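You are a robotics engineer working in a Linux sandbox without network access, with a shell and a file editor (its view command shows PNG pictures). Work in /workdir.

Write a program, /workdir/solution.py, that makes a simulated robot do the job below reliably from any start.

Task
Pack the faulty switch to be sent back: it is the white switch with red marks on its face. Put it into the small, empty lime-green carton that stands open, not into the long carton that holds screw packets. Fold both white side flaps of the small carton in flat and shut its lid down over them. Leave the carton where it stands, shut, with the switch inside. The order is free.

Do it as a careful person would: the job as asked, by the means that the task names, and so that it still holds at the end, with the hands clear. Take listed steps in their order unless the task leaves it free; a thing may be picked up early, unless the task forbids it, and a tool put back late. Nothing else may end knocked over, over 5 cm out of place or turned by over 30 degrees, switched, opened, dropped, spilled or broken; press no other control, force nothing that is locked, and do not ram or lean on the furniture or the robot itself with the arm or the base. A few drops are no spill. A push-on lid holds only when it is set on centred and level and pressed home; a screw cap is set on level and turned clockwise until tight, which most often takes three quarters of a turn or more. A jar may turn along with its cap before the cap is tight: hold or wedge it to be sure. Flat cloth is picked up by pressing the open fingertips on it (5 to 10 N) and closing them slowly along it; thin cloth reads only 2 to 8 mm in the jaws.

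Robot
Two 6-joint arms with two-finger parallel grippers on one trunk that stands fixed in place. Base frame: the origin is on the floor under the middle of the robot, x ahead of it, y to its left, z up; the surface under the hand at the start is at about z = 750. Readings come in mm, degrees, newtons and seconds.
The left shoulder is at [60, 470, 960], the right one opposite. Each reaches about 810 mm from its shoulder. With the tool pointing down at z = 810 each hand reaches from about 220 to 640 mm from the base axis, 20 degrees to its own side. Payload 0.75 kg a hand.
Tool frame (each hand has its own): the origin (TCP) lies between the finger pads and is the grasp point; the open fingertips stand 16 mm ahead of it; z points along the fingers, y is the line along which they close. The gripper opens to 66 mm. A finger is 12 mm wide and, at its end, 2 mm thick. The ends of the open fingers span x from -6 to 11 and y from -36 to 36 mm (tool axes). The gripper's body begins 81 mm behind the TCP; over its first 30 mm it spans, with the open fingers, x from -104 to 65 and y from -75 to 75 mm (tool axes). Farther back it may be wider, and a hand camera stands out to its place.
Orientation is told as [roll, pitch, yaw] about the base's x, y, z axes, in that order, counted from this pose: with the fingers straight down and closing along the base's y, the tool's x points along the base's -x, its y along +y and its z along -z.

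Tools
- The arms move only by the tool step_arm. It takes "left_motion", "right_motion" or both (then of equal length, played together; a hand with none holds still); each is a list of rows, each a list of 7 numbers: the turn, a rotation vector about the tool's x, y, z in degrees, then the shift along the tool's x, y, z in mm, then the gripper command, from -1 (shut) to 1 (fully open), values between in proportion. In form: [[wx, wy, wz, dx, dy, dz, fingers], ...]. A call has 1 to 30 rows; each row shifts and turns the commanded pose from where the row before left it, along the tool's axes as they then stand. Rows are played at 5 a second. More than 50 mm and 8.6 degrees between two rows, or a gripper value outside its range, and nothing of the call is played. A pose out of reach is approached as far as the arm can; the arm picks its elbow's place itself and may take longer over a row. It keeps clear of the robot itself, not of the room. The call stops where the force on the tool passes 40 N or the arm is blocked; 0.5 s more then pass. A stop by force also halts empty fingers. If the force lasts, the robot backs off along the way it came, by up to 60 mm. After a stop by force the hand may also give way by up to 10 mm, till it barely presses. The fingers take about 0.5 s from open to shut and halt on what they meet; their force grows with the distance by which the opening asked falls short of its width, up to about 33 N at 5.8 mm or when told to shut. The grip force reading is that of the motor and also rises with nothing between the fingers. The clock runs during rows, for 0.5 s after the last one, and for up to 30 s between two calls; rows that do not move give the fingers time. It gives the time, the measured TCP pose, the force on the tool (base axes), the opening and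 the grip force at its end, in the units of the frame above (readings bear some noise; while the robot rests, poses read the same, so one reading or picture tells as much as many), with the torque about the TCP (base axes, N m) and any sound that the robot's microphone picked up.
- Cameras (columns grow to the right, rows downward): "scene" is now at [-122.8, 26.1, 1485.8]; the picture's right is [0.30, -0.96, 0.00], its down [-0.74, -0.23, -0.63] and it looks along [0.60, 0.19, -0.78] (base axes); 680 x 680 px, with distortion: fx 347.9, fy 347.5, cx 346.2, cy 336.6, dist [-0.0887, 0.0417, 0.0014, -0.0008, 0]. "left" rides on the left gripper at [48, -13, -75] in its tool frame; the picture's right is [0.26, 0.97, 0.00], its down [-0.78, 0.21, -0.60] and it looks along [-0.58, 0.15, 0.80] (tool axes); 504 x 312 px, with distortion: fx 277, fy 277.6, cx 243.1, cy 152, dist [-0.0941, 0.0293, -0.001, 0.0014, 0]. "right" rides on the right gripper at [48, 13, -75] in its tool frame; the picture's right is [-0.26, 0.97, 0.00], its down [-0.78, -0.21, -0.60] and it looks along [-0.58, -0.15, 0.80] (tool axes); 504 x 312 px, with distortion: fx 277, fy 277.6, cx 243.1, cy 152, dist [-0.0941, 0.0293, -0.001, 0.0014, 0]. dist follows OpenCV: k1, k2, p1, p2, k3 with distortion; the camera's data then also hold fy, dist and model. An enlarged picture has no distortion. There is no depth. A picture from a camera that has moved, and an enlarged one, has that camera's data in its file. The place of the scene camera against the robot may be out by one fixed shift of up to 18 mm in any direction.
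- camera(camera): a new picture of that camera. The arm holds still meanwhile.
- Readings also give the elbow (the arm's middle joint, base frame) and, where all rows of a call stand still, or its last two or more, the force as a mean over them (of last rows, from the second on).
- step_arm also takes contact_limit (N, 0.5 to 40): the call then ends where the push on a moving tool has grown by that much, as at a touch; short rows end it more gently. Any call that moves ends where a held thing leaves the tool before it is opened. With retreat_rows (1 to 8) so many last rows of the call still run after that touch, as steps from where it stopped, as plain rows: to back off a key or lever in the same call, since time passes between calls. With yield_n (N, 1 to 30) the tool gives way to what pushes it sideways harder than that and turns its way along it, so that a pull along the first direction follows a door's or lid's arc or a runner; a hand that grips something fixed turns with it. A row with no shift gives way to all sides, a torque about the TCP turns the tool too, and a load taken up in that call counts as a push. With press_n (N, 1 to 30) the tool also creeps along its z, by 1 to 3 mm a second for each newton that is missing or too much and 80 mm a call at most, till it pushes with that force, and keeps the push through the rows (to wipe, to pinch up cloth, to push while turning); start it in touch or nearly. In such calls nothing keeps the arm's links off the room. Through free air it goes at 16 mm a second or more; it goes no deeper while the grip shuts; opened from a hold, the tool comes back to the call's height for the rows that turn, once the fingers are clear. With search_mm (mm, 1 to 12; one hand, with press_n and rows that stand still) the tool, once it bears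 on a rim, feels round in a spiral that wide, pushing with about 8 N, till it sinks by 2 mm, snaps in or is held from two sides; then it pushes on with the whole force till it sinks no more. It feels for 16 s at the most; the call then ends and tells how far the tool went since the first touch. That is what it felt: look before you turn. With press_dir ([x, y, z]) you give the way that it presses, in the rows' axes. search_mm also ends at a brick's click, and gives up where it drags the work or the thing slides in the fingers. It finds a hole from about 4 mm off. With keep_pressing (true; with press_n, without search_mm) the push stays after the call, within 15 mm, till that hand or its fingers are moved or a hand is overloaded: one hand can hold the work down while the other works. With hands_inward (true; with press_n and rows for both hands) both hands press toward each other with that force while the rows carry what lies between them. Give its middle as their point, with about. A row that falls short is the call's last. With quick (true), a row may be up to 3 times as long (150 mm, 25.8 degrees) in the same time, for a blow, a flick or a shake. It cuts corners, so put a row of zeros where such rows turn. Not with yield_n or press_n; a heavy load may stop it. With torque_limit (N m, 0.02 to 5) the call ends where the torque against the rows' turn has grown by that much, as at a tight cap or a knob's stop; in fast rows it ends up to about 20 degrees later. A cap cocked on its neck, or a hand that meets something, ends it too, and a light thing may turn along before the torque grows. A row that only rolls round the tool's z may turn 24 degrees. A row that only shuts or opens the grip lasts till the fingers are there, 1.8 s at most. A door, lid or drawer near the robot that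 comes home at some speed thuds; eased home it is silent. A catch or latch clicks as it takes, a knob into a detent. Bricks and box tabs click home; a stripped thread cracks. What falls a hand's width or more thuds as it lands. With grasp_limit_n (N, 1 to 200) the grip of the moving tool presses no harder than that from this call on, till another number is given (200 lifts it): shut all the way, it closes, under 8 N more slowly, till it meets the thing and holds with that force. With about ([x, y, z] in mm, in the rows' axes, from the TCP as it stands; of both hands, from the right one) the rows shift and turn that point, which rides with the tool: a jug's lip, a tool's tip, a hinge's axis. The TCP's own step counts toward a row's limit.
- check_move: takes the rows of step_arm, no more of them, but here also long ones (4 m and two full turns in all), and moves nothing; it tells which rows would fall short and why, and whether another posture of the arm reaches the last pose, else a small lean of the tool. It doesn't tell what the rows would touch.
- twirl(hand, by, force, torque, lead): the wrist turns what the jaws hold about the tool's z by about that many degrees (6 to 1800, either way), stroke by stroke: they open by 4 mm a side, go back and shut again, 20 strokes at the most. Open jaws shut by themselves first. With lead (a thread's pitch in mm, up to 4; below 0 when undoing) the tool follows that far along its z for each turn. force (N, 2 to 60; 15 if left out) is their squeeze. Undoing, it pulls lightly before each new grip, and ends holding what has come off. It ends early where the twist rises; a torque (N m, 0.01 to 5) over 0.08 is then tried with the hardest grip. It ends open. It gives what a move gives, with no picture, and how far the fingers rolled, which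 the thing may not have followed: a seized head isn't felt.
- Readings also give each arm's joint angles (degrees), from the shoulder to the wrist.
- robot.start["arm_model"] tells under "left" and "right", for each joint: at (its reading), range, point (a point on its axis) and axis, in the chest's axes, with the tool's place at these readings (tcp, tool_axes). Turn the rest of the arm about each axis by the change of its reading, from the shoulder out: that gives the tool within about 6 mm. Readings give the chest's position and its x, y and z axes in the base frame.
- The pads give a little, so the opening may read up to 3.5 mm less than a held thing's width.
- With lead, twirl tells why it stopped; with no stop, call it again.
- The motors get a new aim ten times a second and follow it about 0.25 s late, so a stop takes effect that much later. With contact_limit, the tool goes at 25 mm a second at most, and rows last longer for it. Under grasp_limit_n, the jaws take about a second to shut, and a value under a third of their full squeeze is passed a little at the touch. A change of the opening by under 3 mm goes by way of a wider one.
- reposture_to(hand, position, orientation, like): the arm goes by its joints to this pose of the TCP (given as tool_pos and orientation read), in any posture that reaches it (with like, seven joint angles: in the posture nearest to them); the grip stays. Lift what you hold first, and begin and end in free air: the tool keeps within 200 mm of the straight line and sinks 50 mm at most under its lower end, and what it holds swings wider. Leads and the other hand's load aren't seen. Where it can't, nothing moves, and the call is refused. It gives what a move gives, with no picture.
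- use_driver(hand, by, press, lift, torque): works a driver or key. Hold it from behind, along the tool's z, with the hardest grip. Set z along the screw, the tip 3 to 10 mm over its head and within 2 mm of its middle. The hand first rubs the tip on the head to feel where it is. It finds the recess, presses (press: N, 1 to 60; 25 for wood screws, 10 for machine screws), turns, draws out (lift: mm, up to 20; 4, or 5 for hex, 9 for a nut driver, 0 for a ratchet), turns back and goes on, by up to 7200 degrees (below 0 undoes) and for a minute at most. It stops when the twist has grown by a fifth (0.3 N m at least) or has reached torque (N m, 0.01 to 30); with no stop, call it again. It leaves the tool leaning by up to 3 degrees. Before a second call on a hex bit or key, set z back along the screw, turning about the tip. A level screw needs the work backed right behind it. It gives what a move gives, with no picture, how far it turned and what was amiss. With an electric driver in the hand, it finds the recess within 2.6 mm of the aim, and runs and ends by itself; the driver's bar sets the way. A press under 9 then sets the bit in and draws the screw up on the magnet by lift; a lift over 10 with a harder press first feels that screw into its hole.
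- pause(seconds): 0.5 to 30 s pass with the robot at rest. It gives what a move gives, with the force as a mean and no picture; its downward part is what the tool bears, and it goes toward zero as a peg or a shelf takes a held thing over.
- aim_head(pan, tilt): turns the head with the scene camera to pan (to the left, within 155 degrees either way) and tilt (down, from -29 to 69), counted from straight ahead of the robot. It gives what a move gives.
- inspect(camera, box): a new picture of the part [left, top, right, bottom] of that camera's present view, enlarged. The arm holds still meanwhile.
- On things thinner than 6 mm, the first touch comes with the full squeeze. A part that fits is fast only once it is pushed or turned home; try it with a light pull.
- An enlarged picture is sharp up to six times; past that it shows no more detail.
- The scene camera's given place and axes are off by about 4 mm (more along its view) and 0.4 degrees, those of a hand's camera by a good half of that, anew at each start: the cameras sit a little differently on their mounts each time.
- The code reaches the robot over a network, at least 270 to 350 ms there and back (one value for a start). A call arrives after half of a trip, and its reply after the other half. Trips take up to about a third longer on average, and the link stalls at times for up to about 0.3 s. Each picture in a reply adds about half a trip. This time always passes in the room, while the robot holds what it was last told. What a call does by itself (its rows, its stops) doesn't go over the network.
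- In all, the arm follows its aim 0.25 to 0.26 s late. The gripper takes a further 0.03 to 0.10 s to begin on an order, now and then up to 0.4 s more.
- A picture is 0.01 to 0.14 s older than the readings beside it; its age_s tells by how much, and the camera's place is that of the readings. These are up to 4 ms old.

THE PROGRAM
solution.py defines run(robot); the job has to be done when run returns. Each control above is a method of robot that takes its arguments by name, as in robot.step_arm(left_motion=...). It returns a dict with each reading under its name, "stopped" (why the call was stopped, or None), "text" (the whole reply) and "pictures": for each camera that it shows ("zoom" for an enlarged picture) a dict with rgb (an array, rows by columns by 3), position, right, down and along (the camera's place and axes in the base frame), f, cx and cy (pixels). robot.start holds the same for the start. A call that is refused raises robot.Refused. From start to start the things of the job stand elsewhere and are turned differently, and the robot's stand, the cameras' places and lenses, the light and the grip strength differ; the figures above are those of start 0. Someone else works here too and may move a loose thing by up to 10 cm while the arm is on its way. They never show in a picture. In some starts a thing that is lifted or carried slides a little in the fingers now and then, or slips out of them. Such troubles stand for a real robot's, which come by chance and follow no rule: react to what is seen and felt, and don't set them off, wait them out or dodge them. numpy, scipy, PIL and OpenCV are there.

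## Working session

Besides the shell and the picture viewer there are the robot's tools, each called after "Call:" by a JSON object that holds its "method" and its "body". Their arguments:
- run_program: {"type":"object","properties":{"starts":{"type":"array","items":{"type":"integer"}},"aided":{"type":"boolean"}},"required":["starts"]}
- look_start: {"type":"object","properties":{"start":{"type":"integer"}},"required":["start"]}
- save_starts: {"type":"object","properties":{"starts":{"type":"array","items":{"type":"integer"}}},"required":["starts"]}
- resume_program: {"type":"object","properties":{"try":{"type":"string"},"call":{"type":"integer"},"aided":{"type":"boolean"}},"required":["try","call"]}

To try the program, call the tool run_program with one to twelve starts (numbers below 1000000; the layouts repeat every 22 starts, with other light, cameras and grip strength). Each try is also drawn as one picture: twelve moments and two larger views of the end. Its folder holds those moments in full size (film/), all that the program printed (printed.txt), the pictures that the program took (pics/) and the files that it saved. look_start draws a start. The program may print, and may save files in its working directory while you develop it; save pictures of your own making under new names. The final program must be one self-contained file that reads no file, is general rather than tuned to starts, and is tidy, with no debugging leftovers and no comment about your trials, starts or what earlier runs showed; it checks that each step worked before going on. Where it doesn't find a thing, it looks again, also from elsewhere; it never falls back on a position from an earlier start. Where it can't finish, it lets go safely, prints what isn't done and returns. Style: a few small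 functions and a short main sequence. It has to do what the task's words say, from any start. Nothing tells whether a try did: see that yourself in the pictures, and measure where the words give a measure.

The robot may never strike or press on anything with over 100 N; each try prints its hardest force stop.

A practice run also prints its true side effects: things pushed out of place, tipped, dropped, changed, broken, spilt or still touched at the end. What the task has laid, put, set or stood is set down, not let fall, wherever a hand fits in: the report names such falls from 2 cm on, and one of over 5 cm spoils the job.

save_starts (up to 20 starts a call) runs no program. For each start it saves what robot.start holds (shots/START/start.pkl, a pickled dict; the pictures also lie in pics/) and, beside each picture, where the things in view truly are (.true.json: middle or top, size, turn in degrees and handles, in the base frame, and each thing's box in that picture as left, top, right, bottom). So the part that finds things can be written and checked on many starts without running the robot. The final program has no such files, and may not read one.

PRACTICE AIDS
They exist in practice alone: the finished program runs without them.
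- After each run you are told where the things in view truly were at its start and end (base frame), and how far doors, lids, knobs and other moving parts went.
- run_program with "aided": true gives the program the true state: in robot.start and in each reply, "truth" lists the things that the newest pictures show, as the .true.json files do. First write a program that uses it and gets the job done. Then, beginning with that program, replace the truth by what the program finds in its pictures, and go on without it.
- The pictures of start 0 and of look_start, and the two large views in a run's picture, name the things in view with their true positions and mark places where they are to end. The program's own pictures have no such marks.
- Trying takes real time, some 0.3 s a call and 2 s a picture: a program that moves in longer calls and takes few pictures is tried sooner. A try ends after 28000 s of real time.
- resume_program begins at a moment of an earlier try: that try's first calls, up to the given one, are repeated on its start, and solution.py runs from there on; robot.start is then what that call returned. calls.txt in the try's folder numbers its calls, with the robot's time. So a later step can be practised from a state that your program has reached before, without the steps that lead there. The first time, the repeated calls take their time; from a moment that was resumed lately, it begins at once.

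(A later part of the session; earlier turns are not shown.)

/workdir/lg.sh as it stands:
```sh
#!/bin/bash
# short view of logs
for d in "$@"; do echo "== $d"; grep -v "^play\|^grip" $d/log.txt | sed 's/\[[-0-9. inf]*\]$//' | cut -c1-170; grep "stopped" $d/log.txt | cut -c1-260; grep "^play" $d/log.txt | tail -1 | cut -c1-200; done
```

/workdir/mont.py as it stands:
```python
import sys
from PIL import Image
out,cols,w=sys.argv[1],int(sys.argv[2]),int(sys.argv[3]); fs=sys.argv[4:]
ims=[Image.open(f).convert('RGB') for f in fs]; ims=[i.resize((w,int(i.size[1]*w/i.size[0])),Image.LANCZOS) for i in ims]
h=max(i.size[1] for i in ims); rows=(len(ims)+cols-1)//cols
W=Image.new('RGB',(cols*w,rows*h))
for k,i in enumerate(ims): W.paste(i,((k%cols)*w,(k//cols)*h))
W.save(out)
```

Call:
{"method": "run_program", "body": {"starts": [21,6,8,9], "aided": true}}

```text
start 21: the program ran to its end; ended at 237 s after 105 calls; force stops 0; side effects: none; picture: runs/010_start21/film.png
truly, at the start (base frame, mm): red-crossed returned switch middle [297.0, -282.0, 758.0], turned -72.0 degrees; small lime carton middle [307.0, -93.0, 782.0], turned 70.0 degrees; small lime carton left flap middle [260.0, -204.0, 838.0], turned to 130.0 degrees (shut 0.0, open 175.0); small lime carton right flap middle [341.0, 22.0, 838.0], turned to 130.0 degrees (shut 0.0, open 175.0); small lime carton lid middle [207.0, -57.0, 870.0], turned to 130.2 degrees (shut 0.0, open 170.0); green card scrap middle [460.0, -66.0, 753.0], its own corners [[431.0, -50.0, 753.0], [466.0, -98.0, 753.0], [489.0, -82.0, 752.0], [454.0, -34.0, 754.0]], 100% lying open; clear wrapper middle [504.0, 117.0, 755.0], its own corners [[445.0, 136.0, 753.0], [515.0, 54.0, 753.0], [564.0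, 100.0, 755.0], [496.0, 178.0, 757.0]], 98% lying open; blue bottle cap middle [260.0, 260.0, 758.0], turned -90.0 degrees; piano switch rocker middle [297.0, -282.0, 769.0], turned to 0.0 degrees (shut 0.0, open 10.0); clear wrapper middle [548.0, 11.0, 755.0], its own corners [[502.0, -14.0, 752.0], [576.0, -32.0, 764.0], [595.0, 32.0, 752.0], [517.0, 55.0, 754.0]], 95% lying open; clear wrapper middle [484.0, -175.0, 754.0], its own corners [[513.0, -232.0, 752.0], [530.0, -133.0, 752.0], [460.0, -117.0, 755.0], [435.0, -213.0, 752.0]], 98% lying open; clear wrapper middle [499.0, 214.0, 756.0], its own corners [[441.0, 188.0, 756.0], [547.0, 173.0, 753.0], [557.0, 239.0, 760.0], [452.0, 257.0, 753.0]], 100% lying open; piano switch rocker middle [609.0, -66.0, 771.0], turned to 0.0 degrees (shut 0.0, open 10.0); blanking plate middle [468.0, -565.0, 782.0], turned -97.0 degrees; piano switch rocker middle [579.0, -377.0, 771.0], turned to 0.0 degrees (shut 0.0, open 10.0); blanking plate middle [404.0, -576.0, 768.0], turned 180.0 degrees
truly, at the end (base frame, mm): red-crossed returned switch middle [300.0, -86.0, 760.0], turned -24.0 degrees; small lime carton middle [310.0, -96.0, 782.0], turned 70.0 degrees; small lime carton left flap middle [281.0, -156.0, 813.0], turned to 0.0 degrees (shut 0.0, open 175.0); small lime carton right flap middle [327.0, -31.0, 813.0], turned to 0.0 degrees (shut 0.0, open 175.0); small lime carton lid middle [317.0, -98.0, 815.0], turned to -0.0 degrees (shut 0.0, open 170.0); blanking plate middle [468.0, -565.0, 782.0], turned -97.0 degrees; blanking plate middle [404.0, -576.0, 768.0], turned 180.0 degrees; blanking plate middle [453.0, -573.0, 766.0], turned 37.0 degrees; blanking plate middle [456.0, -600.0, 765.0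], turned -180.0 degrees; blanking plate middle [492.0, -561.0, 764.0], turned -96.0 degrees; green bottle cap middle [441.0, -638.0, 762.0], turned -90.0 degrees; blanking plate middle [526.0, -589.0, 774.0], turned 152.0 degrees; spare phone middle [264.0, -618.0, 755.0], turned -82.0 degrees; socket insert middle [521.0, -578.0, 760.0], turned 7.0 degrees; fennel sachet middle [455.0, -639.0, 754.0], its own corners [[414.0, -604.0, 754.0], [414.0, -674.0, 754.0], [495.0, -674.0, 754.0], [495.0, -604.0, 754.0]], 100% lying open; piano switch rocker middle [579.0, -377.0, 771.0], turned to 0.0 degrees (shut 0.0, open 10.0)
truly, parts that move: small lime carton left flap turns from 0 (shut) to 175 (open) degrees: 130 at the start, -0 to 130 on the way, 0 at the end; small lime carton right flap turns from 0 (shut) to 175 (open) degrees: 130 at the start, -0 to 130.2 on the way, 0 at the end; small lime carton lid turns from 0 (shut) to 170 (open) degrees: 130.2 at the start, -0 to 130.7 on the way, -0 at the end; piano switch rocker turns from 0 (shut) to 10 (open) degrees: 0 at the start, 0 to 0 on the way, 0 at the end; piano switch rocker turns from 0 (shut) to 10 (open) degrees: 0 at the start, 0 to 0 on the way, 0 at the end; piano switch rocker turns from 0 (shut) to 10 (open) degrees: 0 at the start, 0 to 0 on the way, 0 at the end; piano switch rocker turns from 0 (shut) to 10 (open) degrees: 0 at the start, 0 to 0 on the way, 0 at the end; red tester power switch turns from -7 (shut) to 7 (open) degrees: -7 at the start, -7 to -7 on the way, -7 at the end
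Done: the switch is in the carton, with the flaps folded in and the lid shut.

start 6: the program ran to its end; ended at 286 s after 140 calls; force stops 0; side effects: none; picture: runs/010_start6/film.png
truly, at the start (base frame, mm): red-crossed returned switch middle [420.0, -26.0, 758.0], turned 83.0 degrees; small lime carton middle [284.0, 105.0, 782.0], turned -101.0 degrees; small lime carton left flap middle [313.0, 222.0, 838.0], turned to 130.0 degrees (shut 0.0, open 175.0); small lime carton right flap middle [268.0, -14.0, 838.0], turned to 130.0 degrees (shut 0.0, open 175.0); small lime carton lid middle [389.0, 85.0, 870.0], turned to 130.2 degrees (shut 0.0, open 170.0); piano switch rocker middle [420.0, -26.0, 769.0], turned to 0.0 degrees (shut 0.0, open 10.0); green card scrap middle [510.0, -16.0, 753.0], its own corners [[481.0, 0.0, 753.0], [516.0, -48.0, 753.0], [539.0, -32.0, 752.0], [504.0, 16.0, 754.0]], 100% lying open; clear wrapper middle [534.0, -125.0, 754.0], its own corners [[563.0, -182.0, 752.0], [580.0, -83.0, 752.0], [510.0, -67.0, 755.0], [485.0, -163.0, 752.0]], 98% lying open; clear wrapper middle [598.0, 61.0, 755.0], its own corners [[552.0, 36.0, 752.0], [626.0, 18.0, 764.0], [645.0, 82.0, 752.0], [567.0, 105.0, 754.0]], 95% lying open; clear wrapper middle [554.0, 167.0, 755.0], its own corners [[495.0, 186.0, 753.0], [565.0, 104.0, 753.0], [614.0, 150.0, 755.0], [546.0, 228.0, 757.0]], 98% lying open; piano switch rocker middle [659.0, -16.0, 771.0], turned to 0.0 degrees (shut 0.0, open 10.0); blue bottle cap middle [345.0, 411.0, 758.0], turned -90.0 degrees; wrapped piano switch middle [659.0, -16.0, 761.0], turned -35.0 degrees; clear switch sleeve middle [675.0, -27.0, 761.0], its own corners [[614.0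, -11.0, 762.0], [712.0, -79.0, 757.0], [736.0, -45.0, 757.0], [639.0, 24.0, 762.0]], 85% lying open; piano switch rocker middle [667.0, -146.0, 771.0], turned to 0.0 degrees (shut 0.0, open 10.0); wrapped piano switch middle [667.0, -146.0, 761.0], turned -110.0 degrees
truly, at the end (base frame, mm): red-crossed returned switch middle [282.0, 136.0, 760.0], turned -2.0 degrees; small lime carton middle [286.0, 107.0, 782.0], turned -101.0 degrees; small lime carton left flap middle [305.0, 171.0, 813.0], turned to -0.0 degrees (shut 0.0, open 175.0); small lime carton right flap middle [280.0, 41.0, 813.0], turned to -0.0 degrees (shut 0.0, open 175.0); small lime carton lid middle [391.0, 87.0, 869.0], turned to 130.9 degrees (shut 0.0, open 170.0); blue bottle cap middle [345.0, 411.0, 758.0], turned -90.0 degrees; blanking plate middle [454.0, -526.0, 768.0], turned 180.0 degrees; spare phone middle [314.0, -568.0, 755.0], turned -82.0 degrees; blanking plate middle [518.0, -515.0, 782.0], turned -97.0 degrees; blanking plate middle [503.0, -523.0, 766.0], turned 37.0 degrees; blanking plate middle [506.0, -550.0, 765.0], turned -180.0 degrees; green bottle cap middle [491.0, -588.0, 762.0], turned -90.0 degrees; earbud case lid middle [399.0, -668.0, 774.0], turned to -0.0 degrees (shut 0.0, open 100.0); blanking plate middle [542.0, -511.0, 764.0], turned -96.0 degrees; earbud case middle [399.0, -666.0, 760.0], turned -42.0 degrees; fennel sachet middle [505.0, -589.0, 754.0], its own corners [[464.0, -554.0, 754.0], [464.0, -624.0, 754.0], [545.0, -624.0, 754.0], [545.0, -554.0, 754.0]], 100% lying open
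truly, parts that move: small lime carton left flap turns from 0 (shut) to 175 (open) degrees: 130 at the start, -0 to 130 on the way, -0 at the end; small lime carton right flap turns from 0 (shut) to 175 (open) degrees: 130 at the start, -0 to 130.2 on the way, -0 at the end; small lime carton lid turns from 0 (shut) to 170 (open) degrees: 130.2 at the start, 130.2 to 130.9 on the way, 130.9 at the end; piano switch rocker turns from 0 (shut) to 10 (open) degrees: 0 at the start, 0 to 0 on the way, 0 at the end; piano switch rocker turns from 0 (shut) to 10 (open) degrees: 0 at the start, 0 to 0 on the way, 0 at the end; piano switch rocker turns from 0 (shut) to 10 (open) degrees: 0 at the start, 0 to 0 on the way, 0 at the end; earbud case lid turns from 0 (shut) to 100 (open) degrees: -0 at the start, -0 to -0 on the way, -0 at the end; piano switch rocker turns from 0 (shut) to 10 (open) degrees: 0 at the start, 0 to 10 on the way, 10 at the end
Setback: the second side flap does not lie flat
Setback: the second side flap does not lie flat
Setback: the second side flap does not lie flat
Not done: the second side flap is not folded flat, and the carton is not shut.

start 8: the program ran to its end; ended at 415 s after 192 calls; force stops 0; side effects: none; picture: runs/010_start8/film.png
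truly, at the start (base frame, mm): red-crossed returned switch middle [399.0, -169.0, 758.0], turned -154.0 degrees; small lime carton middle [368.0, 114.0, 782.0], turned 115.0 degrees; small lime carton left flap middle [413.0, 3.0, 838.0], turned to 130.0 degrees (shut 0.0, open 175.0); small lime carton right flap middle [311.0, 219.0, 838.0], turned to 130.0 degrees (shut 0.0, open 175.0); small lime carton lid middle [272.0, 68.0, 870.0], turned to 130.2 degrees (shut 0.0, open 170.0); clear wrapper middle [549.0, 214.0, 756.0], its own corners [[491.0, 188.0, 756.0], [597.0, 173.0, 753.0], [607.0, 239.0, 760.0], [502.0, 257.0, 753.0]], 100% lying open; piano switch rocker middle [399.0, -169.0, 769.0], turned to 0.0 degrees (shut 0.0, open 10.0); clear wrapper middle [554.0, 116.0, 755.0], its own corners [[495.0, 136.0, 753.0], [565.0, 54.0, 753.0], [614.0, 100.0, 755.0], [546.0, 177.0, 757.0]], 98% lying open; blue bottle cap middle [345.0, 453.0, 758.0], turned -90.0 degrees; clear wrapper middle [583.0, 310.0, 757.0], its own corners [[529.0, 325.0, 755.0], [583.0, 255.0, 755.0], [638.0, 295.0, 762.0], [585.0, 365.0, 758.0]], 100% lying open; green card scrap middle [510.0, -66.0, 753.0], its own corners [[481.0, -50.0, 753.0], [516.0, -99.0, 753.0], [539.0, -82.0, 752.0], [504.0, -34.0, 754.0]], 100% lying open; small brown card middle [635.0, 300.0, 753.0], its own corners [[488.0, 196.0, 753.0], [788.0, 205.0, 752.0], [781.0, 405.0, 752.0], [482.0, 396.0, 752.0]], 100% lying open; clear wrapper middle [660.0, 208.0, 756.0], its own corners [[646.0, 148.0, 755.0], [718.0, 203.0, 756.0], [672.0, 266.0, 767.0], [603.0, 218.0, 754.0]], 98% lying open; clear wrapper middle [598.0, 11.0, 755.0], its own corners [[552.0, -14.0, 752.0], [626.0, -32.0, 764.0], [645.0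, 32.0, 752.0], [567.0, 55.0, 754.0]], 95% lying open; clear wrapper middle [534.0, -175.0, 754.0], its own corners [[563.0, -232.0, 752.0], [580.0, -133.0, 752.0], [510.0, -117.0, 755.0], [485.0, -214.0, 752.0]], 98% lying open; clear wrapper middle [672.0, 118.0, 756.0], its own corners [[660.0, 60.0, 766.0], [734.0, 118.0, 759.0], [682.0, 177.0, 753.0], [612.0, 120.0, 752.0]], 100% lying open
truly, at the end (base frame, mm): red-crossed returned switch middle [399.0, 94.0, 760.0], turned -141.0 degrees; small lime carton middle [372.0, 108.0, 782.0], turned 115.0 degrees; small lime carton left flap middle [394.0, 45.0, 813.0], turned to -0.0 degrees (shut 0.0, open 175.0); small lime carton right flap middle [314.0, 213.0, 838.0], turned to 130.1 degrees (shut 0.0, open 175.0); small lime carton lid middle [275.0, 62.0, 870.0], turned to 130.4 degrees (shut 0.0, open 170.0); spare phone middle [314.0, -618.0, 755.0], turned -82.0 degrees; blanking plate middle [454.0, -576.0, 768.0], turned 180.0 degrees; blue bottle cap middle [345.0, 453.0, 758.0], turned -90.0 degrees; blanking plate middle [518.0, -565.0, 782.0], turned -97.0 degrees; blanking plate middle [503.0, -573.0, 766.0], turned 37.0 degrees; blanking plate middle [505.0, -600.0, 765.0], turned -180.0 degrees; green bottle cap middle [491.0, -638.0, 762.0], turned -90.0 degrees; earbud case lid middle [399.0, -718.0, 774.0], turned to -0.0 degrees (shut 0.0, open 100.0); blanking plate middle [542.0, -561.0, 764.0], turned -97.0 degrees; earbud case middle [399.0, -717.0, 760.0], turned -42.0 degrees; fennel sachet middle [504.0, -639.0, 754.0], its own corners [[464.0, -604.0, 754.0], [464.0, -674.0, 754.0], [545.0, -674.0, 754.0], [545.0, -604.0, 754.0]], 100% lying open
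truly, parts that move: small lime carton left flap turns from 0 (shut) to 175 (open) degrees: 130 at the start, -0 to 130 on the way, -0 at the end; small lime carton right flap turns from 0 (shut) to 175 (open) degrees: 130 at the start, 130 to 130.1 on the way, 130.1 at the end; small lime carton lid turns from 0 (shut) to 170 (open) degrees: 130.2 at the start, 130.2 to 130.4 on the way, 130.4 at the end; piano switch rocker turns from 0 (shut) to 10 (open) degrees: 0 at the start, 0 to 0 on the way, 0 at the end; earbud case lid turns from 0 (shut) to 100 (open) degrees: -0 at the start, -0 to -0 on the way, -0 at the end; red tester power switch turns from -7 (shut) to 7 (open) degrees: -7 at the start, -7 to -7 on the way, -7 at the end; piano switch rocker turns from 0 (shut) to 10 (open) degrees: 0 at the start, 0 to 0 on the way, 0 at the end; piano switch rocker turns from 0 (shut) to 10 (open) degrees: 0 at the start, 0 to 0 on the way, 0 at the end
Setback: the switch is still not in the carton
Setback: the right arm was held back
Setback: the right arm was held back
Setback: the right arm was held back
Not done: the first side flap is not folded flat, and the carton is not shut.

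start 9: the program ran to its end; ended at 215 s after 41 calls; force stops 0; side effects: none; picture: runs/010_start9/film.png
truly, at the start (base frame, mm): red-crossed returned switch middle [383.0, 56.0, 758.0], turned 83.0 degrees; small lime carton middle [411.0, 244.0, 782.0], turned -165.0 degrees; small lime carton left flap middle [529.0, 268.0, 838.0], turned to 130.0 degrees (shut 0.0, open 175.0); small lime carton right flap middle [297.0, 206.0, 838.0], turned to 130.3 degrees (shut 0.0, open 175.0); small lime carton lid middle [438.0, 141.0, 870.0], turned to 130.1 degrees (shut 0.0, open 170.0); blanking plate middle [504.0, -526.0, 768.0], turned 180.0 degrees; spare phone middle [364.0, -568.0, 755.0], turned -82.0 degrees; blanking plate middle [568.0, -515.0, 782.0], turned -97.0 degrees; blanking plate middle [553.0, -523.0, 766.0], turned 37.0 degrees; blanking plate middle [556.0, -550.0, 765.0], turned -180.0 degrees; blue bottle cap middle [395.0, 454.0, 758.0], turned -90.0 degrees; green bottle cap middle [541.0, -588.0, 762.0], turned -90.0 degrees; earbud case lid middle [449.0, -668.0, 774.0], turned to -0.0 degrees (shut 0.0, open 100.0); blanking plate middle [592.0, -511.0, 764.0], turned -96.0 degrees; earbud case middle [449.0, -666.0, 760.0], turned -42.0 degrees; fennel sachet middle [555.0, -589.0, 754.0], its own corners [[514.0, -554.0, 754.0], [514.0, -624.0, 754.0], [595.0, -624.0, 754.0], [595.0, -554.0, 754.0]], 100% lying open
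truly, at the end (base frame, mm): red-crossed returned switch middle [383.0, 56.0, 758.0], turned 83.0 degrees; small lime carton middle [411.0, 244.0, 782.0], turned -165.0 degrees; small lime carton left flap middle [529.0, 268.0, 838.0], turned to 130.0 degrees (shut 0.0, open 175.0); small lime carton right flap middle [297.0, 206.0, 838.0], turned to 130.3 degrees (shut 0.0, open 175.0); small lime carton lid middle [438.0, 141.0, 870.0], turned to 130.1 degrees (shut 0.0, open 170.0); blue bottle cap middle [395.0, 454.0, 758.0], turned -90.0 degrees; spare phone middle [364.0, -568.0, 755.0], turned -82.0 degrees; blanking plate middle [504.0, -526.0, 768.0], turned 180.0 degrees; blanking plate middle [568.0, -515.0, 782.0], turned -97.0 degrees; earbud case lid middle [449.0, -668.0, 774.0], turned to -0.0 degrees (shut 0.0, open 100.0); blanking plate middle [553.0, -523.0, 766.0], turned 37.0 degrees; blanking plate middle [556.0, -550.0, 765.0], turned -180.0 degrees; green bottle cap middle [541.0, -588.0, 762.0], turned -90.0 degrees; earbud case middle [449.0, -666.0, 760.0], turned -42.0 degrees; blanking plate middle [592.0, -511.0, 764.0], turned -96.0 degrees; fennel sachet middle [555.0, -589.0, 754.0], its own corners [[514.0, -554.0, 754.0], [514.0, -624.0, 754.0], [595.0, -624.0, 754.0], [595.0, -554.0, 754.0]], 100% lying open
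truly, parts that move: small lime carton left flap turns from 0 (shut) to 175 (open) degrees: 130 at the start, 130 to 130 on the way, 130 at the end; small lime carton right flap turns from 0 (shut) to 175 (open) degrees: 130.3 at the start, 130.3 to 130.3 on the way, 130.3 at the end; small lime carton lid turns from 0 (shut) to 170 (open) degrees: 130.1 at the start, 130.1 to 130.1 on the way, 130.1 at the end; earbud case lid turns from 0 (shut) to 100 (open) degrees: -0 at the start, -0 to -0 on the way, -0 at the end; piano switch rocker turns from 0 (shut) to 10 (open) degrees: 0 at the start, 0 to 0 on the way, 0 at the end; red tester power switch turns from -7 (shut) to 7 (open) degrees: -7 at the start, -7 to -7 on the way, -7 at the end
Setback: the switch cannot be taken where it was
Setback: the switch cannot be taken where it was
Setback: the switch cannot be taken where it was
Setback: the switch cannot be taken where it was
Setback: the switch cannot be taken where it was
Setback: the switch cannot be taken where it was
Not done: the switch is not in the carton, and the carton is not shut.
```

```bash
cd /workdir && ./lg.sh runs/010_start6 runs/010_start8; ./lg.sh runs/010_start9 | head -14
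```

```text
== runs/010_start6
fit 1 227.0 [284.3 108.1 753. ] -100.8 [130.1 130.6 130.3] 
fit 2 165.0 [283.8 107.6 752.4] -100.7 [129.3 130.6 130.9] 
fit 3 141.5 [269.9 115.5 760.5] -101.6 [129.6 131.6 128.5] 
sight right [0. 0. 0.] [ 1.2 -0.2 -8.5] 
fit 4 148.5 [270.4 121.5 748.1] -99.2 [130.8 130.  131.6] 
sight left [0. 0. 0.] [ 4.9 -6.  -3.9] 
spot [422.9 -26.3 750. ] -96.8
carrier right 44.9255067287403 39.53079180835425
spot [423.1 -26.  750. ] -96.8
spot [430.9 -27.4 748.3] -98.9
spot [428.7 -26.7 748.7] -99.1
fit 5 68.5 [283.8 107.6 750. ] -100.7 [129.1 130.8 132.7] 
spot [283.1 135.6 750. ] -1.4
fit 6 172.5 [283.7 107.5 750.1] -100.7 [129.3 130.6 130.8] 
fit 7 172.5 [283.7 107.5 750. ] -100.7 [129.4 130.6 130.8] 
fit 8 147.5 [283.1 106.5 751.1] -100.8 [130.7 130.2 131.5] 
sight left [ 4.9 -6.  -3.9] [ 0.4  0.4 -0.8] 
fit 9 138.0 [284.  107.  750.2] -100.8 [  5.4 130.8 130.9] 
fit 10 137.0 [284.  107.  750.2] -100.9 [  5.2 130.9 130.9] 
fit 11 172.5 [284.5 110.5 747.4] -100.6 [  3.2 131.2 126.9] 
sight right [ 1.2 -0.2 -8.5] [-5.5  3.8  5.3] 
fit 12 139.5 [285.  109.1 750.3] -100.6 [  6.   98.2 131.2] 
trouble the second side flap does not lie flat
fit 13 135.0 [284.9 109.2 750.4] -100.6 [  5.9  98.2 131.1] 
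fit 14 187.0 [285.5 110.6 749.2] -100.6 [  4.8 105.9 126. ] 
sight right [-1.6  1.7 -5.9] [-1.9  8.3  5.7] 
fit 15 128.5 [284.8 109.1 750.4] -100.6 [  5.9  98.1 131.3] 
trouble the second side flap does not lie flat
fit 16 127.5 [284.8 109.  750.4] -100.6 [  5.9  98.1 131.2] 
fit 17 185.5 [284.5 109.4 750. ] -100.4 [  4.4 102.7 125.6] 
sight right [-2.5  5.8 -3. ] [-4.6  2.8  0.7] 
fit 18 127.0 [285.  109.6 750.3] -100.6 [  5.9  98.2 131.3] 
trouble the second side flap does not lie flat
play r 285.6 travel<park [ 352 -471 1064    0    1    0] err [ 2.  -1.3  3.7] Fz -10.1 gap 0.0   T [286 107 782] -101 0 [-0 -0 130.9] sw [282 136 760] -2 0
== runs/010_start8
fit 1 226.0 [378.2 127.7 761.7] 115.0 [130.8 131.2 130.8] 
fit 2 170.0 [378.2 128.5 759.8] 115.5 [132.9 130.4 130.9] 
fit 3 131.5 [366.  125.7 757.9] 116.4 [132.  130.4 131. ] 
sight right [0. 0. 0.] [13.9  9.4 -3.8] 
fit 4 130.0 [371.9  98.3 747. ] 113.7 [133.2 130.9 131.4] 
sight left [0. 0. 0.] [ 7.2 20.9  8.1] 
carrier right 0.6480963540570451 inf
spot [ 409.8 -156.6  750. ] -154.0
spot [ 409.5 -156.8  751.6] -153.8
spot [ 409.7 -157.1  751.8] -153.9
fit 5 168.5 [377.9 128.5 749.9] 115.5 [133.2 130.4 131.3] 
spot [ 329.3 -120.3  750. ] 12.5
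fit 6 168.5 [377.9 128.4 750. ] 115.5 [133.1 130.4 131.3] 
carrier right 2.527944322756529 inf
spot [ 329.5 -120.2  750. ] 12.5
spot [ 329.1 -120.5  751.3] 12.4
spot [ 329.3 -120.5  751.9] 12.5
fit 7 171.0 [377.9 128.4 750. ] 115.5 [133.1 130.4 131.3] 
spot [ 309.7 -115.5  750. ] -45.4
fit 8 171.5 [378.  128.5 750. ] 115.5 [133.1 130.5 131.3] 
carrier right 4.705326631717982 inf
spot [ 307.1 -116.5  750. ] -45.5
spot [ 309.9 -116.2  752.2] -45.4
spot [ 310.4 -115.9  752.3] -45.5
fit 9 168.5 [377.9 128.5 750. ] 115.5 [133.1 130.4 131.3] 
spot [ 311.1 -116.9  750. ] -45.5
fit 10 171.0 [377.9 128.4 750. ] 115.5 [133.  130.5 131.3] 
carrier right 5.22694421253215 inf
spot [ 309.4 -117.8  750. ] -45.5
spot [ 312.1 -117.6  752.2] -45.6
spot [ 312.2 -117.8  752.1] -45.6
fit 11 171.0 [377.9 128.5 750. ] 115.5 [133.1 130.4 131.3] 
spot [ 311.5 -116.1  750. ] -45.5
fit 12 171.0 [377.9 128.4 750. ] 115.5 [133.1 130.4 131.3] 
trouble the switch is still not in the carton
fit 13 168.5 [377.9 128.5 750. ] 115.5 [133.1 130.5 131.3] 
carrier right 3.1767262877255416 inf
carrier left 67.79354165701292 42.020226254128474
spot [ 307.2 -119.3  750. ] -45.5
spot [ 308.1 -118.7  754.9] -46.6
spot [ 308.  -118.8  755.9] -46.5
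fit 14 168.5 [378.  128.4 749.9] 115.5 [133.1 130.5 131.3] 
spot [402.5 106.7 750. ] -141.0
fit 15 177.5 [380.8 122.9 750. ] 115.5 [133.4 130.4 131.4] 
fit 16 179.0 [380.8 122.8 750. ] 115.5 [133.4 130.4 131.4] 
fit 17 126.0 [377.7 121.9 753.5] 115.5 [131.8 131.  131.2] 
sight right [13.9  9.4 -3.8] [-0.7  0.7 -4.8] 
trouble the right arm was held back
fit 18 120.5 [381.5 122.3 750. ] 115.6 [128.2 130.4 131.6] 
trouble the right arm was held back
fit 19 124.5 [381.5 122.3 750. ] 115.6 [127.9 130.4 131.6] 
trouble the right arm was held back
play r 415.0 travel<park [ 340 -489 1012    2    5   -1] err [-10.5 -18.9 -47.8] Fz -7.2 gap 65.8   T [372 108 782] 115 0 [-0 130.1 130.4] sw [399 94 760] -141 0
== runs/010_start9
fit 1 274.0 [413.1 245.3 756. ] -164.6 [130.  130.6 131. ] 
fit 2 104.0 [415.7 245.9 753. ] -165.0 [133.3 131.3 131.8] 
fit 3 153.0 [396.7 262.2 754.2] -162.8 [132.  130.6 130. ] 
sight right [0. 0. 0.] [ 2.8 -2.1  3.1] 
fit 4 138.5 [411.  234.9 754.5] -163.2 [131.  130.8 130.4] 
sight left [0. 0. 0.] [8.9 3.3 0.1] 
carrier right 27.186197442386227 inf
carrier left 40.81588078353531 38.17844709937442
spot None
trouble the switch cannot be taken where it was
fit 5 63.0 [415.3 245.5 750.2] -164.6 [134.  132.3 131.8] 
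carrier right 27.190583730583093 inf
carrier left 40.82038786392582 37.21871531269843
```

```bash
cd /workdir && grep "pick_up\|set_down\|carry\|line_up" runs/010_start6/log.txt | sed 's/T \[[^]]*\] [-0-9]* [0-9]* \[[^]]*\]//' | cut -c1-170
```

```text
play r 50.1 travel<line_up [ 449 -126  924   -8   36  -97] err [-0.5  0.8 -1.6] Fz 6.6 gap 51.9    sw [420 -26 758] 83 0
play r 51.8 travel<line_up [435 -59 840  -8  36 -96] err [-0.5  2.7  2.1] Fz 3.0 gap 51.9    sw [420 -26 758] 83 0
play r 53.1 travel<line_up [433 -60 834  -8  36 -97] err [-2.9  1.7 -3.8] Fz 4.1 gap 51.9    sw [420 -26 758] 83 0
play r 54.5 travel<line_up [433 -61 835  -8  36 -97] err [-2.5  0.6 -3. ] Fz -6.5 gap 51.9    sw [420 -26 758] 83 0
play r 55.8 travel<line_up [436 -61 837  -8  36 -97] err [ 0.2  1.1 -0.8] Fz -7.7 gap 51.9    sw [420 -26 758] 83 0
play r 58.0 line_up<pick_up [438 -42 798  -8  36 -98] err [1.  2.  2.1] Fz 3.8 gap 51.9    sw [420 -26 758] 83 0
play r 59.3 line_up<pick_up [437 -44 795  -7  36 -99] err [ 0.6  0.8 -0.8] Fz 0.9 gap 51.9    sw [420 -26 758] 83 0
play r 61.7 pick_up<pack_switch [429 -28 770  -8  36 -99] err [-0.5  2.   1.9] Fz 4.8 gap 51.9    sw [420 -26 758] 83 0
play r 63.1 pick_up<pack_switch [430 -31 766  -8  36 -99] err [ 0.1 -0.4 -1.4] Fz 5.0 gap 51.9    sw [420 -26 758] 83 0
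play r 64.7 pick_up<pack_switch [427 -19 754  -8  36 -99] err [0.2 0.  1.8] Fz 6.3 gap 51.9    sw [420 -26 758] 83 0
grip r 66.6 pick_up<pack_switch [428 -18 755  -8  36 -99] err  Fz 5.0 gap 25.6    sw [423 -26 759] 87 0
play r 81.7 travel<carry [330 -15 976   8  20  66] err [ 0.4 -1.7  3.8] Fz -5.9 gap 25.6    sw [332 -13 987] -119 60
play r 85.8 travel<carry [248  90 975  17  10 170] err [ 0.3 -0.7  0.4] Fz -6.3 gap 25.3    sw [243 86 982] -4 23
play r 88.8 travel<set_down [281 113 856  17  10 170] err [-0.7 -0.5 -2.8] Fz 0.1 gap 20.3  click  sw [273 112 859] -2 23
play r 91.2 set_down<carry [290 131 780  17  11 169] err [ 2.7 -0.1  1. ] Fz 2.4 gap 20.3    sw [281 130 783] -2 23
play r 92.5 set_down<carry [289 131 779  17  10 169] err [2.  0.2 0.2] Fz 1.2 gap 20.3    sw [281 130 782] -2 23
play r 93.9 set_down<carry [287 128 773  17  10 170] err [-0.  -3.1 -6.3] Fz -5.4 gap 20.3    sw [279 127 776] -2 23
play r 95.2 set_down<carry [288 132 781  17  10 169] err [0.9 0.6 2. ] Fz -6.1 gap 20.3    sw [280 131 784] -2 23
play r 96.3 press<set_down [291 134 770  17  11 170] err [-0.5  0.4 -1.6] Fz 1.6 gap 20.3    sw [283 133 773] -2 23
play r 97.4 press<set_down [291 134 767  17  10 169] err [-0.3  0.4 -1.6] Fz 1.4 gap 20.3    sw [283 133 771] -2 23
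play r 98.5 press<set_down [293 134 767  17  10 169] err [1.5 0.2 0.2] Fz -6.3 gap 20.3    sw [285 133 770] -2 23
play r 99.9 press<set_down [291 136 767  17  11 169] err [-0.   1.7  3.3] Fz -4.5 gap 20.3    sw [283 134 770] -2 23
play r 101.0 press<set_down [291 136 767  17  11 169] err [-0.9  1.7  5.8] Fz -3.9 gap 20.3    sw [282 135 770] -2 23
grip r 102.9 set_down<carry [290 136 764  17  11 169] err  Fz -4.8 gap 40.3    sw [281 134 760] -2 0
play r 105.9 set_down<carry [282 113 866  17  11 169] err [0.4 1.2 1.7] Fz -0.8 gap 40.3    sw [281 134 760] -2 0
grip r 107.8 set_down<carry [282 112 866  17  10 169] err  Fz -2.4 gap 65.9    sw [281 134 760] -2 0
```

```bash
cd /workdir && awk '/^fit 17/{f=1} f' runs/010_start8/log.txt | grep "^play" | sed 's/T \[[^]]*\] [-0-9]* [0-9]*//; s/ sw .*//' | cut -c1-150 | head -32; tail -5 runs/010_start8/calls.txt | cut -c1-300; grep -n "88\.[0-9]" runs/010_start6/calls.txt | cut -c1-200; python3 -c "
import pickle;d=pickle.load(open('shots/8/start.pkl','rb'));m=d['arm_model']['right'];print(m['range'],m['axis'],m['point'])"
```

```text
play r 362.5 travel<fold [453 -42 876  -4   7 -64] err [-1.5  1.   0.2] Fz 5.0 gap 0.0    [130 130 130.2]
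play r 364.4 fold<persist [449 -35 823  -3   7 -65] err [-1.9  1.8 -3.1] Fz 6.0 gap 0.0    [130 130 130.2]
play r 366.3 fold<persist [439  -8 842  -4   7 -65] err [1.4 0.8 0.9] Fz -2.0 gap 0.0    [118.3 130.1 130.2]
play r 368.2 fold<persist [427  13 857  -3   7 -65] err [-0.9  0.4 -0.3] Fz -2.6 gap 0.0    [97.4 130.1 130.3]
play r 370.1 fold<persist [417  35 867  -2   8 -64] err [-0.9  1.7  3.5] Fz 1.2 gap 0.0    [75.5 130.1 130.3]
play r 371.9 fold<persist [409  57 867   2  10 -64] err [ 1.   2.7 10.5] Fz 3.4 gap 0.0    [58.4 130.1 130.3]
play r 374.0 fold<persist [402  70 840   3   9 -65] err [ 1.3 -0.1 -0.1] Fz -0.9 gap 0.0    [30.1 130.1 130.4]
play r 375.8 fold<persist [396  76 818   5   9 -64] err [-0.8 -1.  -3.6] Fz 1.5 gap 0.0    [8.8 130.1 130.4]
play r 377.1 fold<persist [396  77 822   5   9 -65] err [-0.9 -0.9  0.2] Fz 0.7 gap 0.0    [8.1 130.1 130.4]
play r 378.4 press<fold [395  76 821   3   5 -65] err [-1.4 -1.8  1.3] Fz 2.6 gap 0.0    [4 130.1 130.4]
play r 379.5 press<fold [396  76 823   3   5 -65] err [-0.8 -1.3  5.8] Fz 4.7 gap 0.0    [4 130.1 130.4]
play r 382.2 rise<travel [380  50 944  10  16 -65] err [ -8.1 -13.9 -26. ] Fz -4.5 gap 0.0  thud  [-0 130.1 130.4]
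play r 383.5 rise<travel [368  31 976  13  21 -65] err [ -7.1 -11.9   5.9] Fz 0.8 gap 0.0    [-0 130.1 130.4]
play r 388.2 travel<park [ 334 -489 1020    4    6    0] err [-15.9 -19.2 -39.8] Fz -6.6 gap 0.0    [-0 130.1 130.4]
play r 389.7 travel<park [ 341 -492 1014    2    5    0] err [ -9.4 -22.3 -45.8] Fz -7.2 gap 0.0    [-0 130.1 130.4]
play r 396.7 travel<sight [290 -36 998   4   4  62] err [-13.3 -13.7 -11.8] Fz -6.5 gap 65.8    [-0 130.1 130.4]
play r 401.0 travel<park [ 339 -491 1013    2    6    0] err [-11.5 -21.2 -46.7] Fz -6.5 gap 65.8    [-0 130.1 130.4]
play r 402.5 travel<park [ 338 -494 1010    1    5   -1] err [-12.  -23.7 -49.6] Fz -6.7 gap 65.8    [-0 130.1 130.4]
play r 409.2 travel<sight [290 -36 995   3   3  61] err [-13.1 -13.7 -14.7] Fz -5.9 gap 65.8    [-0 130.1 130.4]
play r 413.5 travel<park [ 338 -488 1011    2    6    0] err [-12.6 -18.2 -48.6] Fz -7.1 gap 65.8    [-0 130.1 130.4]
play r 415.0 travel<park [ 340 -489 1012    2    5   -1] err [-10.5 -18.9 -47.8] Fz -7.2 gap 65.8    [-0 130.1 130.4]
188 402.5 s step_arm
189 403.0 s inspect
190 409.2 s step_arm
191 413.5 s step_arm
192 415.0 s step_arm
38:38 88.8 s step_arm
90:90 188.4 s step_arm
[[-175.0, 175.0], [-104.0, 70.0], [0.0, 0.0], [2.0, 178.0], [-175.0, 175.0], [-105.0, 126.0], [-175.0, 175.0]] [[0.0, 0.0, 1.0], [-0.8849, 0.4658, 0.0], [0.0, 0.0, 0.0], [-0.8849, 0.4658, 0.0], [0.4407, 0.8371, 0.324], [-0.885, 0.4655, 0.0011], [-0.0073, -0.0115, -0.9999]] [[60.0, -470.0, -48.1], [60.0, -470.0, 0.0], [60.0, -470.0, 0.0], [156.6, -286.6, 224.9], [244.7, -119.1, 289.7], [288.8, -35.4, 322.1], [288.0, -36.6, 217.4]]
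```

```bash
cd /workdir && python3 mont.py /tmp/m.png 2 680 runs/010_start6/fit12.png runs/010_start6/fit14.png runs/010_start9/fit02.png runs/010_start8/fit18.png
```

```text
(no output)
```

View /tmp/m.png

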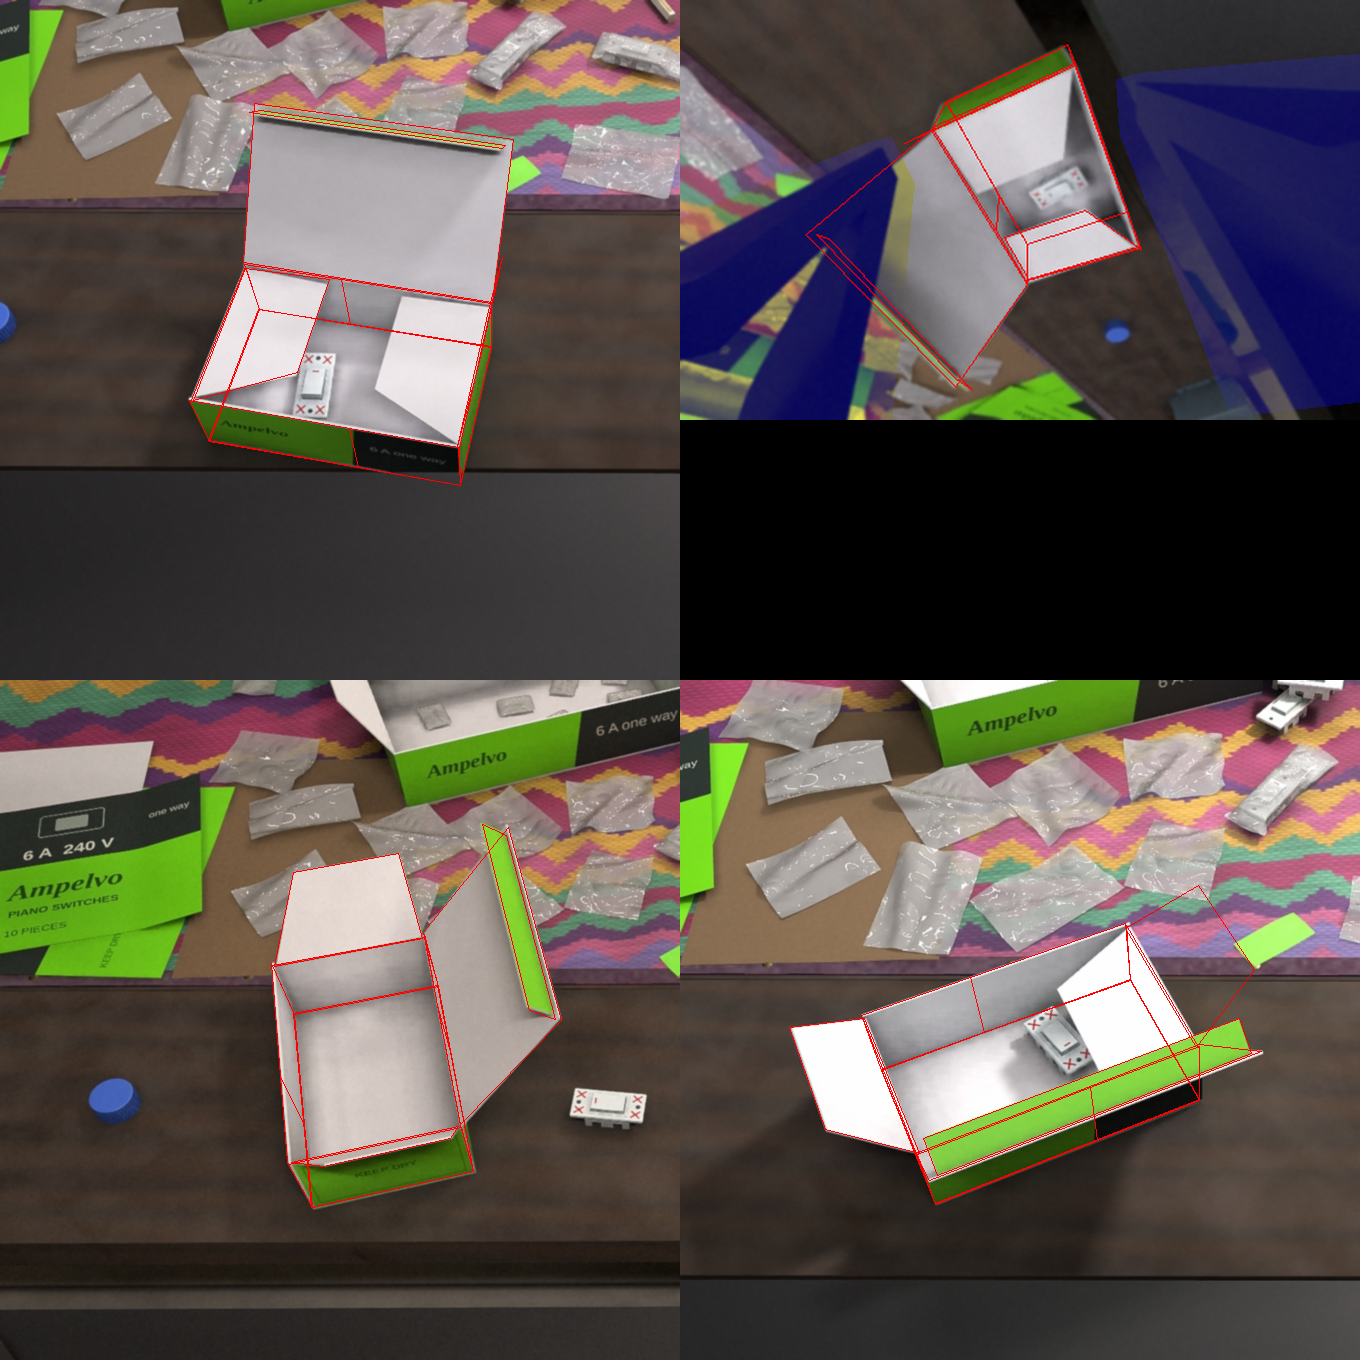

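```bash
cd /workdir && cat > solution.py <<'E'
def run(robot):
    r=robot.camera(camera="right")
    r=robot.inspect(camera="right", box=[170,0,370,125])
    print([ (t["name"],t.get("centre"),t.get("now")) for t in r["truth"] if "switch" in t["name"]][:3])
    r=robot.step_arm(right_motion=[[0,0,0,0,0,-30,-1]]*4)
    r=robot.step_arm(right_motion=[[0,0,0,0,0,0,-1]]+[[0,0,0,30,0,0,-1]]*12)
    print(r["text"][:700]); print([k for k in r])
E
```

```text
(no output)
```

Call:
{"method": "resume_program", "body": {"try": "runs/010_start6", "call": 38, "aided": true}}

```text
start 6: the program ran to its end; ended at 94 s after 4 calls; force stops 0; side effects: returned switch is still touched; returned switch rocker is still touched; picture: runs/011_start6/film.png
truly, at the start (base frame, mm): red-crossed returned switch middle [420.0, -26.0, 758.0], turned 83.0 degrees; small lime carton middle [284.0, 105.0, 782.0], turned -101.0 degrees; small lime carton left flap middle [313.0, 222.0, 838.0], turned to 130.0 degrees (shut 0.0, open 175.0); small lime carton right flap middle [268.0, -14.0, 838.0], turned to 130.0 degrees (shut 0.0, open 175.0); small lime carton lid middle [389.0, 85.0, 870.0], turned to 130.2 degrees (shut 0.0, open 170.0); piano switch rocker middle [420.0, -26.0, 769.0], turned to 0.0 degrees (shut 0.0, open 10.0); green card scrap middle [510.0, -16.0, 753.0], its own corners [[481.0, 0.0, 753.0], [516.0, -48.0, 753.0], [539.0, -32.0, 752.0], [504.0, 16.0, 754.0]], 100% lying open; clear wrapper middle [534.0, -125.0, 754.0], its own corners [[563.0, -182.0, 752.0], [580.0, -83.0, 752.0], [510.0, -67.0, 755.0], [485.0, -163.0, 752.0]], 98% lying open; clear wrapper middle [598.0, 61.0, 755.0], its own corners [[552.0, 36.0, 752.0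], [626.0, 18.0, 764.0], [645.0, 82.0, 752.0], [567.0, 105.0, 754.0]], 95% lying open; clear wrapper middle [554.0, 167.0, 755.0], its own corners [[495.0, 186.0, 753.0], [565.0, 104.0, 753.0], [614.0, 150.0, 755.0], [546.0, 228.0, 757.0]], 98% lying open; piano switch rocker middle [659.0, -16.0, 771.0], turned to 0.0 degrees (shut 0.0, open 10.0); blue bottle cap middle [345.0, 411.0, 758.0], turned -90.0 degrees; wrapped piano switch middle [659.0, -16.0, 761.0], turned -35.0 degrees; clear switch sleeve middle [675.0, -27.0, 761.0], its own corners [[614.0, -11.0, 762.0], [712.0, -79.0, 757.0], [736.0, -45.0, 757.0], [639.0, 24.0, 762.0]], 85% lying open; piano switch rocker middle [667.0, -146.0, 771.0], turned to 0.0 degrees (shut 0.0, open 10.0); wrapped piano switch middle [667.0, -146.0, 761.0], turned -110.0 degrees
truly, at the end (base frame, mm): red-crossed returned switch middle [360.0, 60.0, 994.0], turned -3.0 degrees; small lime carton middle [284.0, 105.0, 782.0], turned -101.0 degrees; small lime carton left flap middle [313.0, 222.0, 838.0], turned to 130.0 degrees (shut 0.0, open 175.0); small lime carton right flap middle [268.0, -14.0, 838.0], turned to 130.0 degrees (shut 0.0, open 175.0); small lime carton lid middle [389.0, 85.0, 870.0], turned to 130.2 degrees (shut 0.0, open 170.0); piano switch rocker middle [365.0, 61.0, 1003.0], turned to 10.0 degrees (shut 0.0, open 10.0); green card scrap middle [510.0, -16.0, 753.0], its own corners [[481.0, 0.0, 753.0], [516.0, -48.0, 753.0], [539.0, -32.0, 752.0], [504.0, 16.0, 754.0]], 100% lying open; blue bottle cap middle [345.0, 411.0, 758.0], turned -90.0 degrees; clear wrapper middle [554.0, 167.0, 755.0], its own corners [[495.0, 186.0, 753.0], [565.0, 104.0, 753.0], [614.0, 150.0, 755.0], [546.0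, 228.0, 757.0]], 98% lying open; clear wrapper middle [534.0, -125.0, 754.0], its own corners [[563.0, -182.0, 752.0], [580.0, -83.0, 752.0], [510.0, -67.0, 755.0], [485.0, -163.0, 752.0]], 98% lying open; clear wrapper middle [549.0, 264.0, 756.0], its own corners [[491.0, 238.0, 756.0], [597.0, 223.0, 753.0], [607.0, 289.0, 760.0], [502.0, 307.0, 753.0]], 100% lying open; wrapped piano switch middle [659.0, -16.0, 761.0], turned -35.0 degrees; clear switch sleeve middle [675.0, -27.0, 761.0], its own corners [[614.0, -11.0, 762.0], [712.0, -79.0, 757.0], [736.0, -45.0, 757.0], [639.0, 24.0, 762.0]], 85% lying open; clear wrapper middle [672.0, 168.0, 756.0], its own corners [[660.0, 110.0, 766.0], [734.0, 168.0, 759.0], [682.0, 227.0, 753.0], [612.0, 170.0, 752.0]], 100% lying open; clear wrapper middle [583.0, 361.0, 757.0], its own corners [[528.0, 375.0, 755.0], [583.0, 305.0, 755.0], [638.0, 345.0, 762.0], [585.0, 415.0, 758.0]], 100% lying open; torn-open carton middle [612.0, 550.0, 753.0], its own corners [[481.0, 454.0, 754.0], [736.0, 446.0, 757.0], [743.0, 646.0, 752.0], [488.0, 654.0, 754.0]], 100% lying open
truly, parts that move: small lime carton left flap turns from 0 (shut) to 175 (open) degrees: 130 at the start, 130 to 130 on the way, 130 at the end; small lime carton right flap turns from 0 (shut) to 175 (open) degrees: 130 at the start, 130 to 130 on the way, 130 at the end; small lime carton lid turns from 0 (shut) to 170 (open) degrees: 130.2 at the start, 130.2 to 130.2 on the way, 130.2 at the end; piano switch rocker turns from 0 (shut) to 10 (open) degrees: 0 at the start, 0 to 0 on the way, 0 at the end; piano switch rocker turns from 0 (shut) to 10 (open) degrees: 0 at the start, 0 to 0 on the way, 0 at the end; piano switch rocker turns from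 0 (shut) to 10 (open) degrees: 0 at the start, 0 to 0 on the way, 0 at the end; earbud case lid turns from 0 (shut) to 100 (open) degrees: -0 at the start, -0 to -0 on the way, -0 at the end; piano switch rocker turns from 0 (shut) to 10 (open) degrees: 0 at the start, 0 to 10 on the way, 10 at the end
[('red-crossed returned switch', [274.0, 112.0, 859.0], None), ('piano switch rocker', [278.0, 114.0, 869.0], 10.0), ('wrapped piano switch', [659.0, -16.0, 761.0], None)]
time: 94.0
left_tool_pos: [346.3, 478.0, 1084.0]
left_orientation: [-2.0, 2.4, 1.7]
left_ft_force: [-1.0, -0.1, 0.0]
left_wrist_torque: [-0.01, 0.0, 0.0]
left_finger_gap: 65.9
left_finger_force: 0.2
left_joint angles: [-2.9, -12.0, 0.0, 98.7, 1.9, 95.9, -1.0]
left_elbow: [55.8, 470.0, 1265.8]
right_tool_pos: [365.8, 60.0, 1012.7]
right_orientation: [-14.2, 10.7, 166.9]
right_ft_force: [-2.7, -3.6, 0.9]
right_wrist_torque: [-0.31, 0.09, -0.09]
right_finger_gap: 20.3
right_finger_force: 33.1
right_joint angles: [62.1, 54.4, 0.0, 12.8, -6.5, 96.3, -107.8]
right_elbow: [189.9, -223.9, 1085.8]
right hand out of reach, approached as far as the arm can: row 6 (row 6: the arm is stretched; short by 
['stopped', 'text', 'time', 'left_tool_pos', 'left_orientation', 'left_ft_force', 'left_wrist_torque', 'left_finger_gap', 'left_finger_force', 'left_joint angles', 'left_elbow', 'right_tool_pos', 'right_orientation', 'right_ft_force', 'right_wrist_torque', 'right_finger_gap', 'right_finger_force', 'right_joint angles', 'right_elbow', 'right hand out of reach, approached as far as the arm can', "right joints allow a turn about the tool's z of", 'chest position', 'chest axes', 'head pan, tilt', 'truth', 'pictures']
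```

```bash
cd /workdir && python3 mont.py /tmp/m.png 2 680 runs/011_start6/pics/*[1-9]_right.png runs/011_start6/pics/*zoom.png; ls runs/011_start6/pics | tail; cat runs/011_start6/printed.txt | tail -3 | cut -c1-100
```

```text
052_right.json
052_right.png
053_zoom.json
053_zoom.png
right_elbow: [189.9, -223.9, 1085.8]
right hand out of reach, approached as far as the arm can: row 6 (row 6: the arm is stretched; short
['stopped', 'text', 'time', 'left_tool_pos', 'left_orientation', 'left_ft_force', 'left_wrist_torque
```

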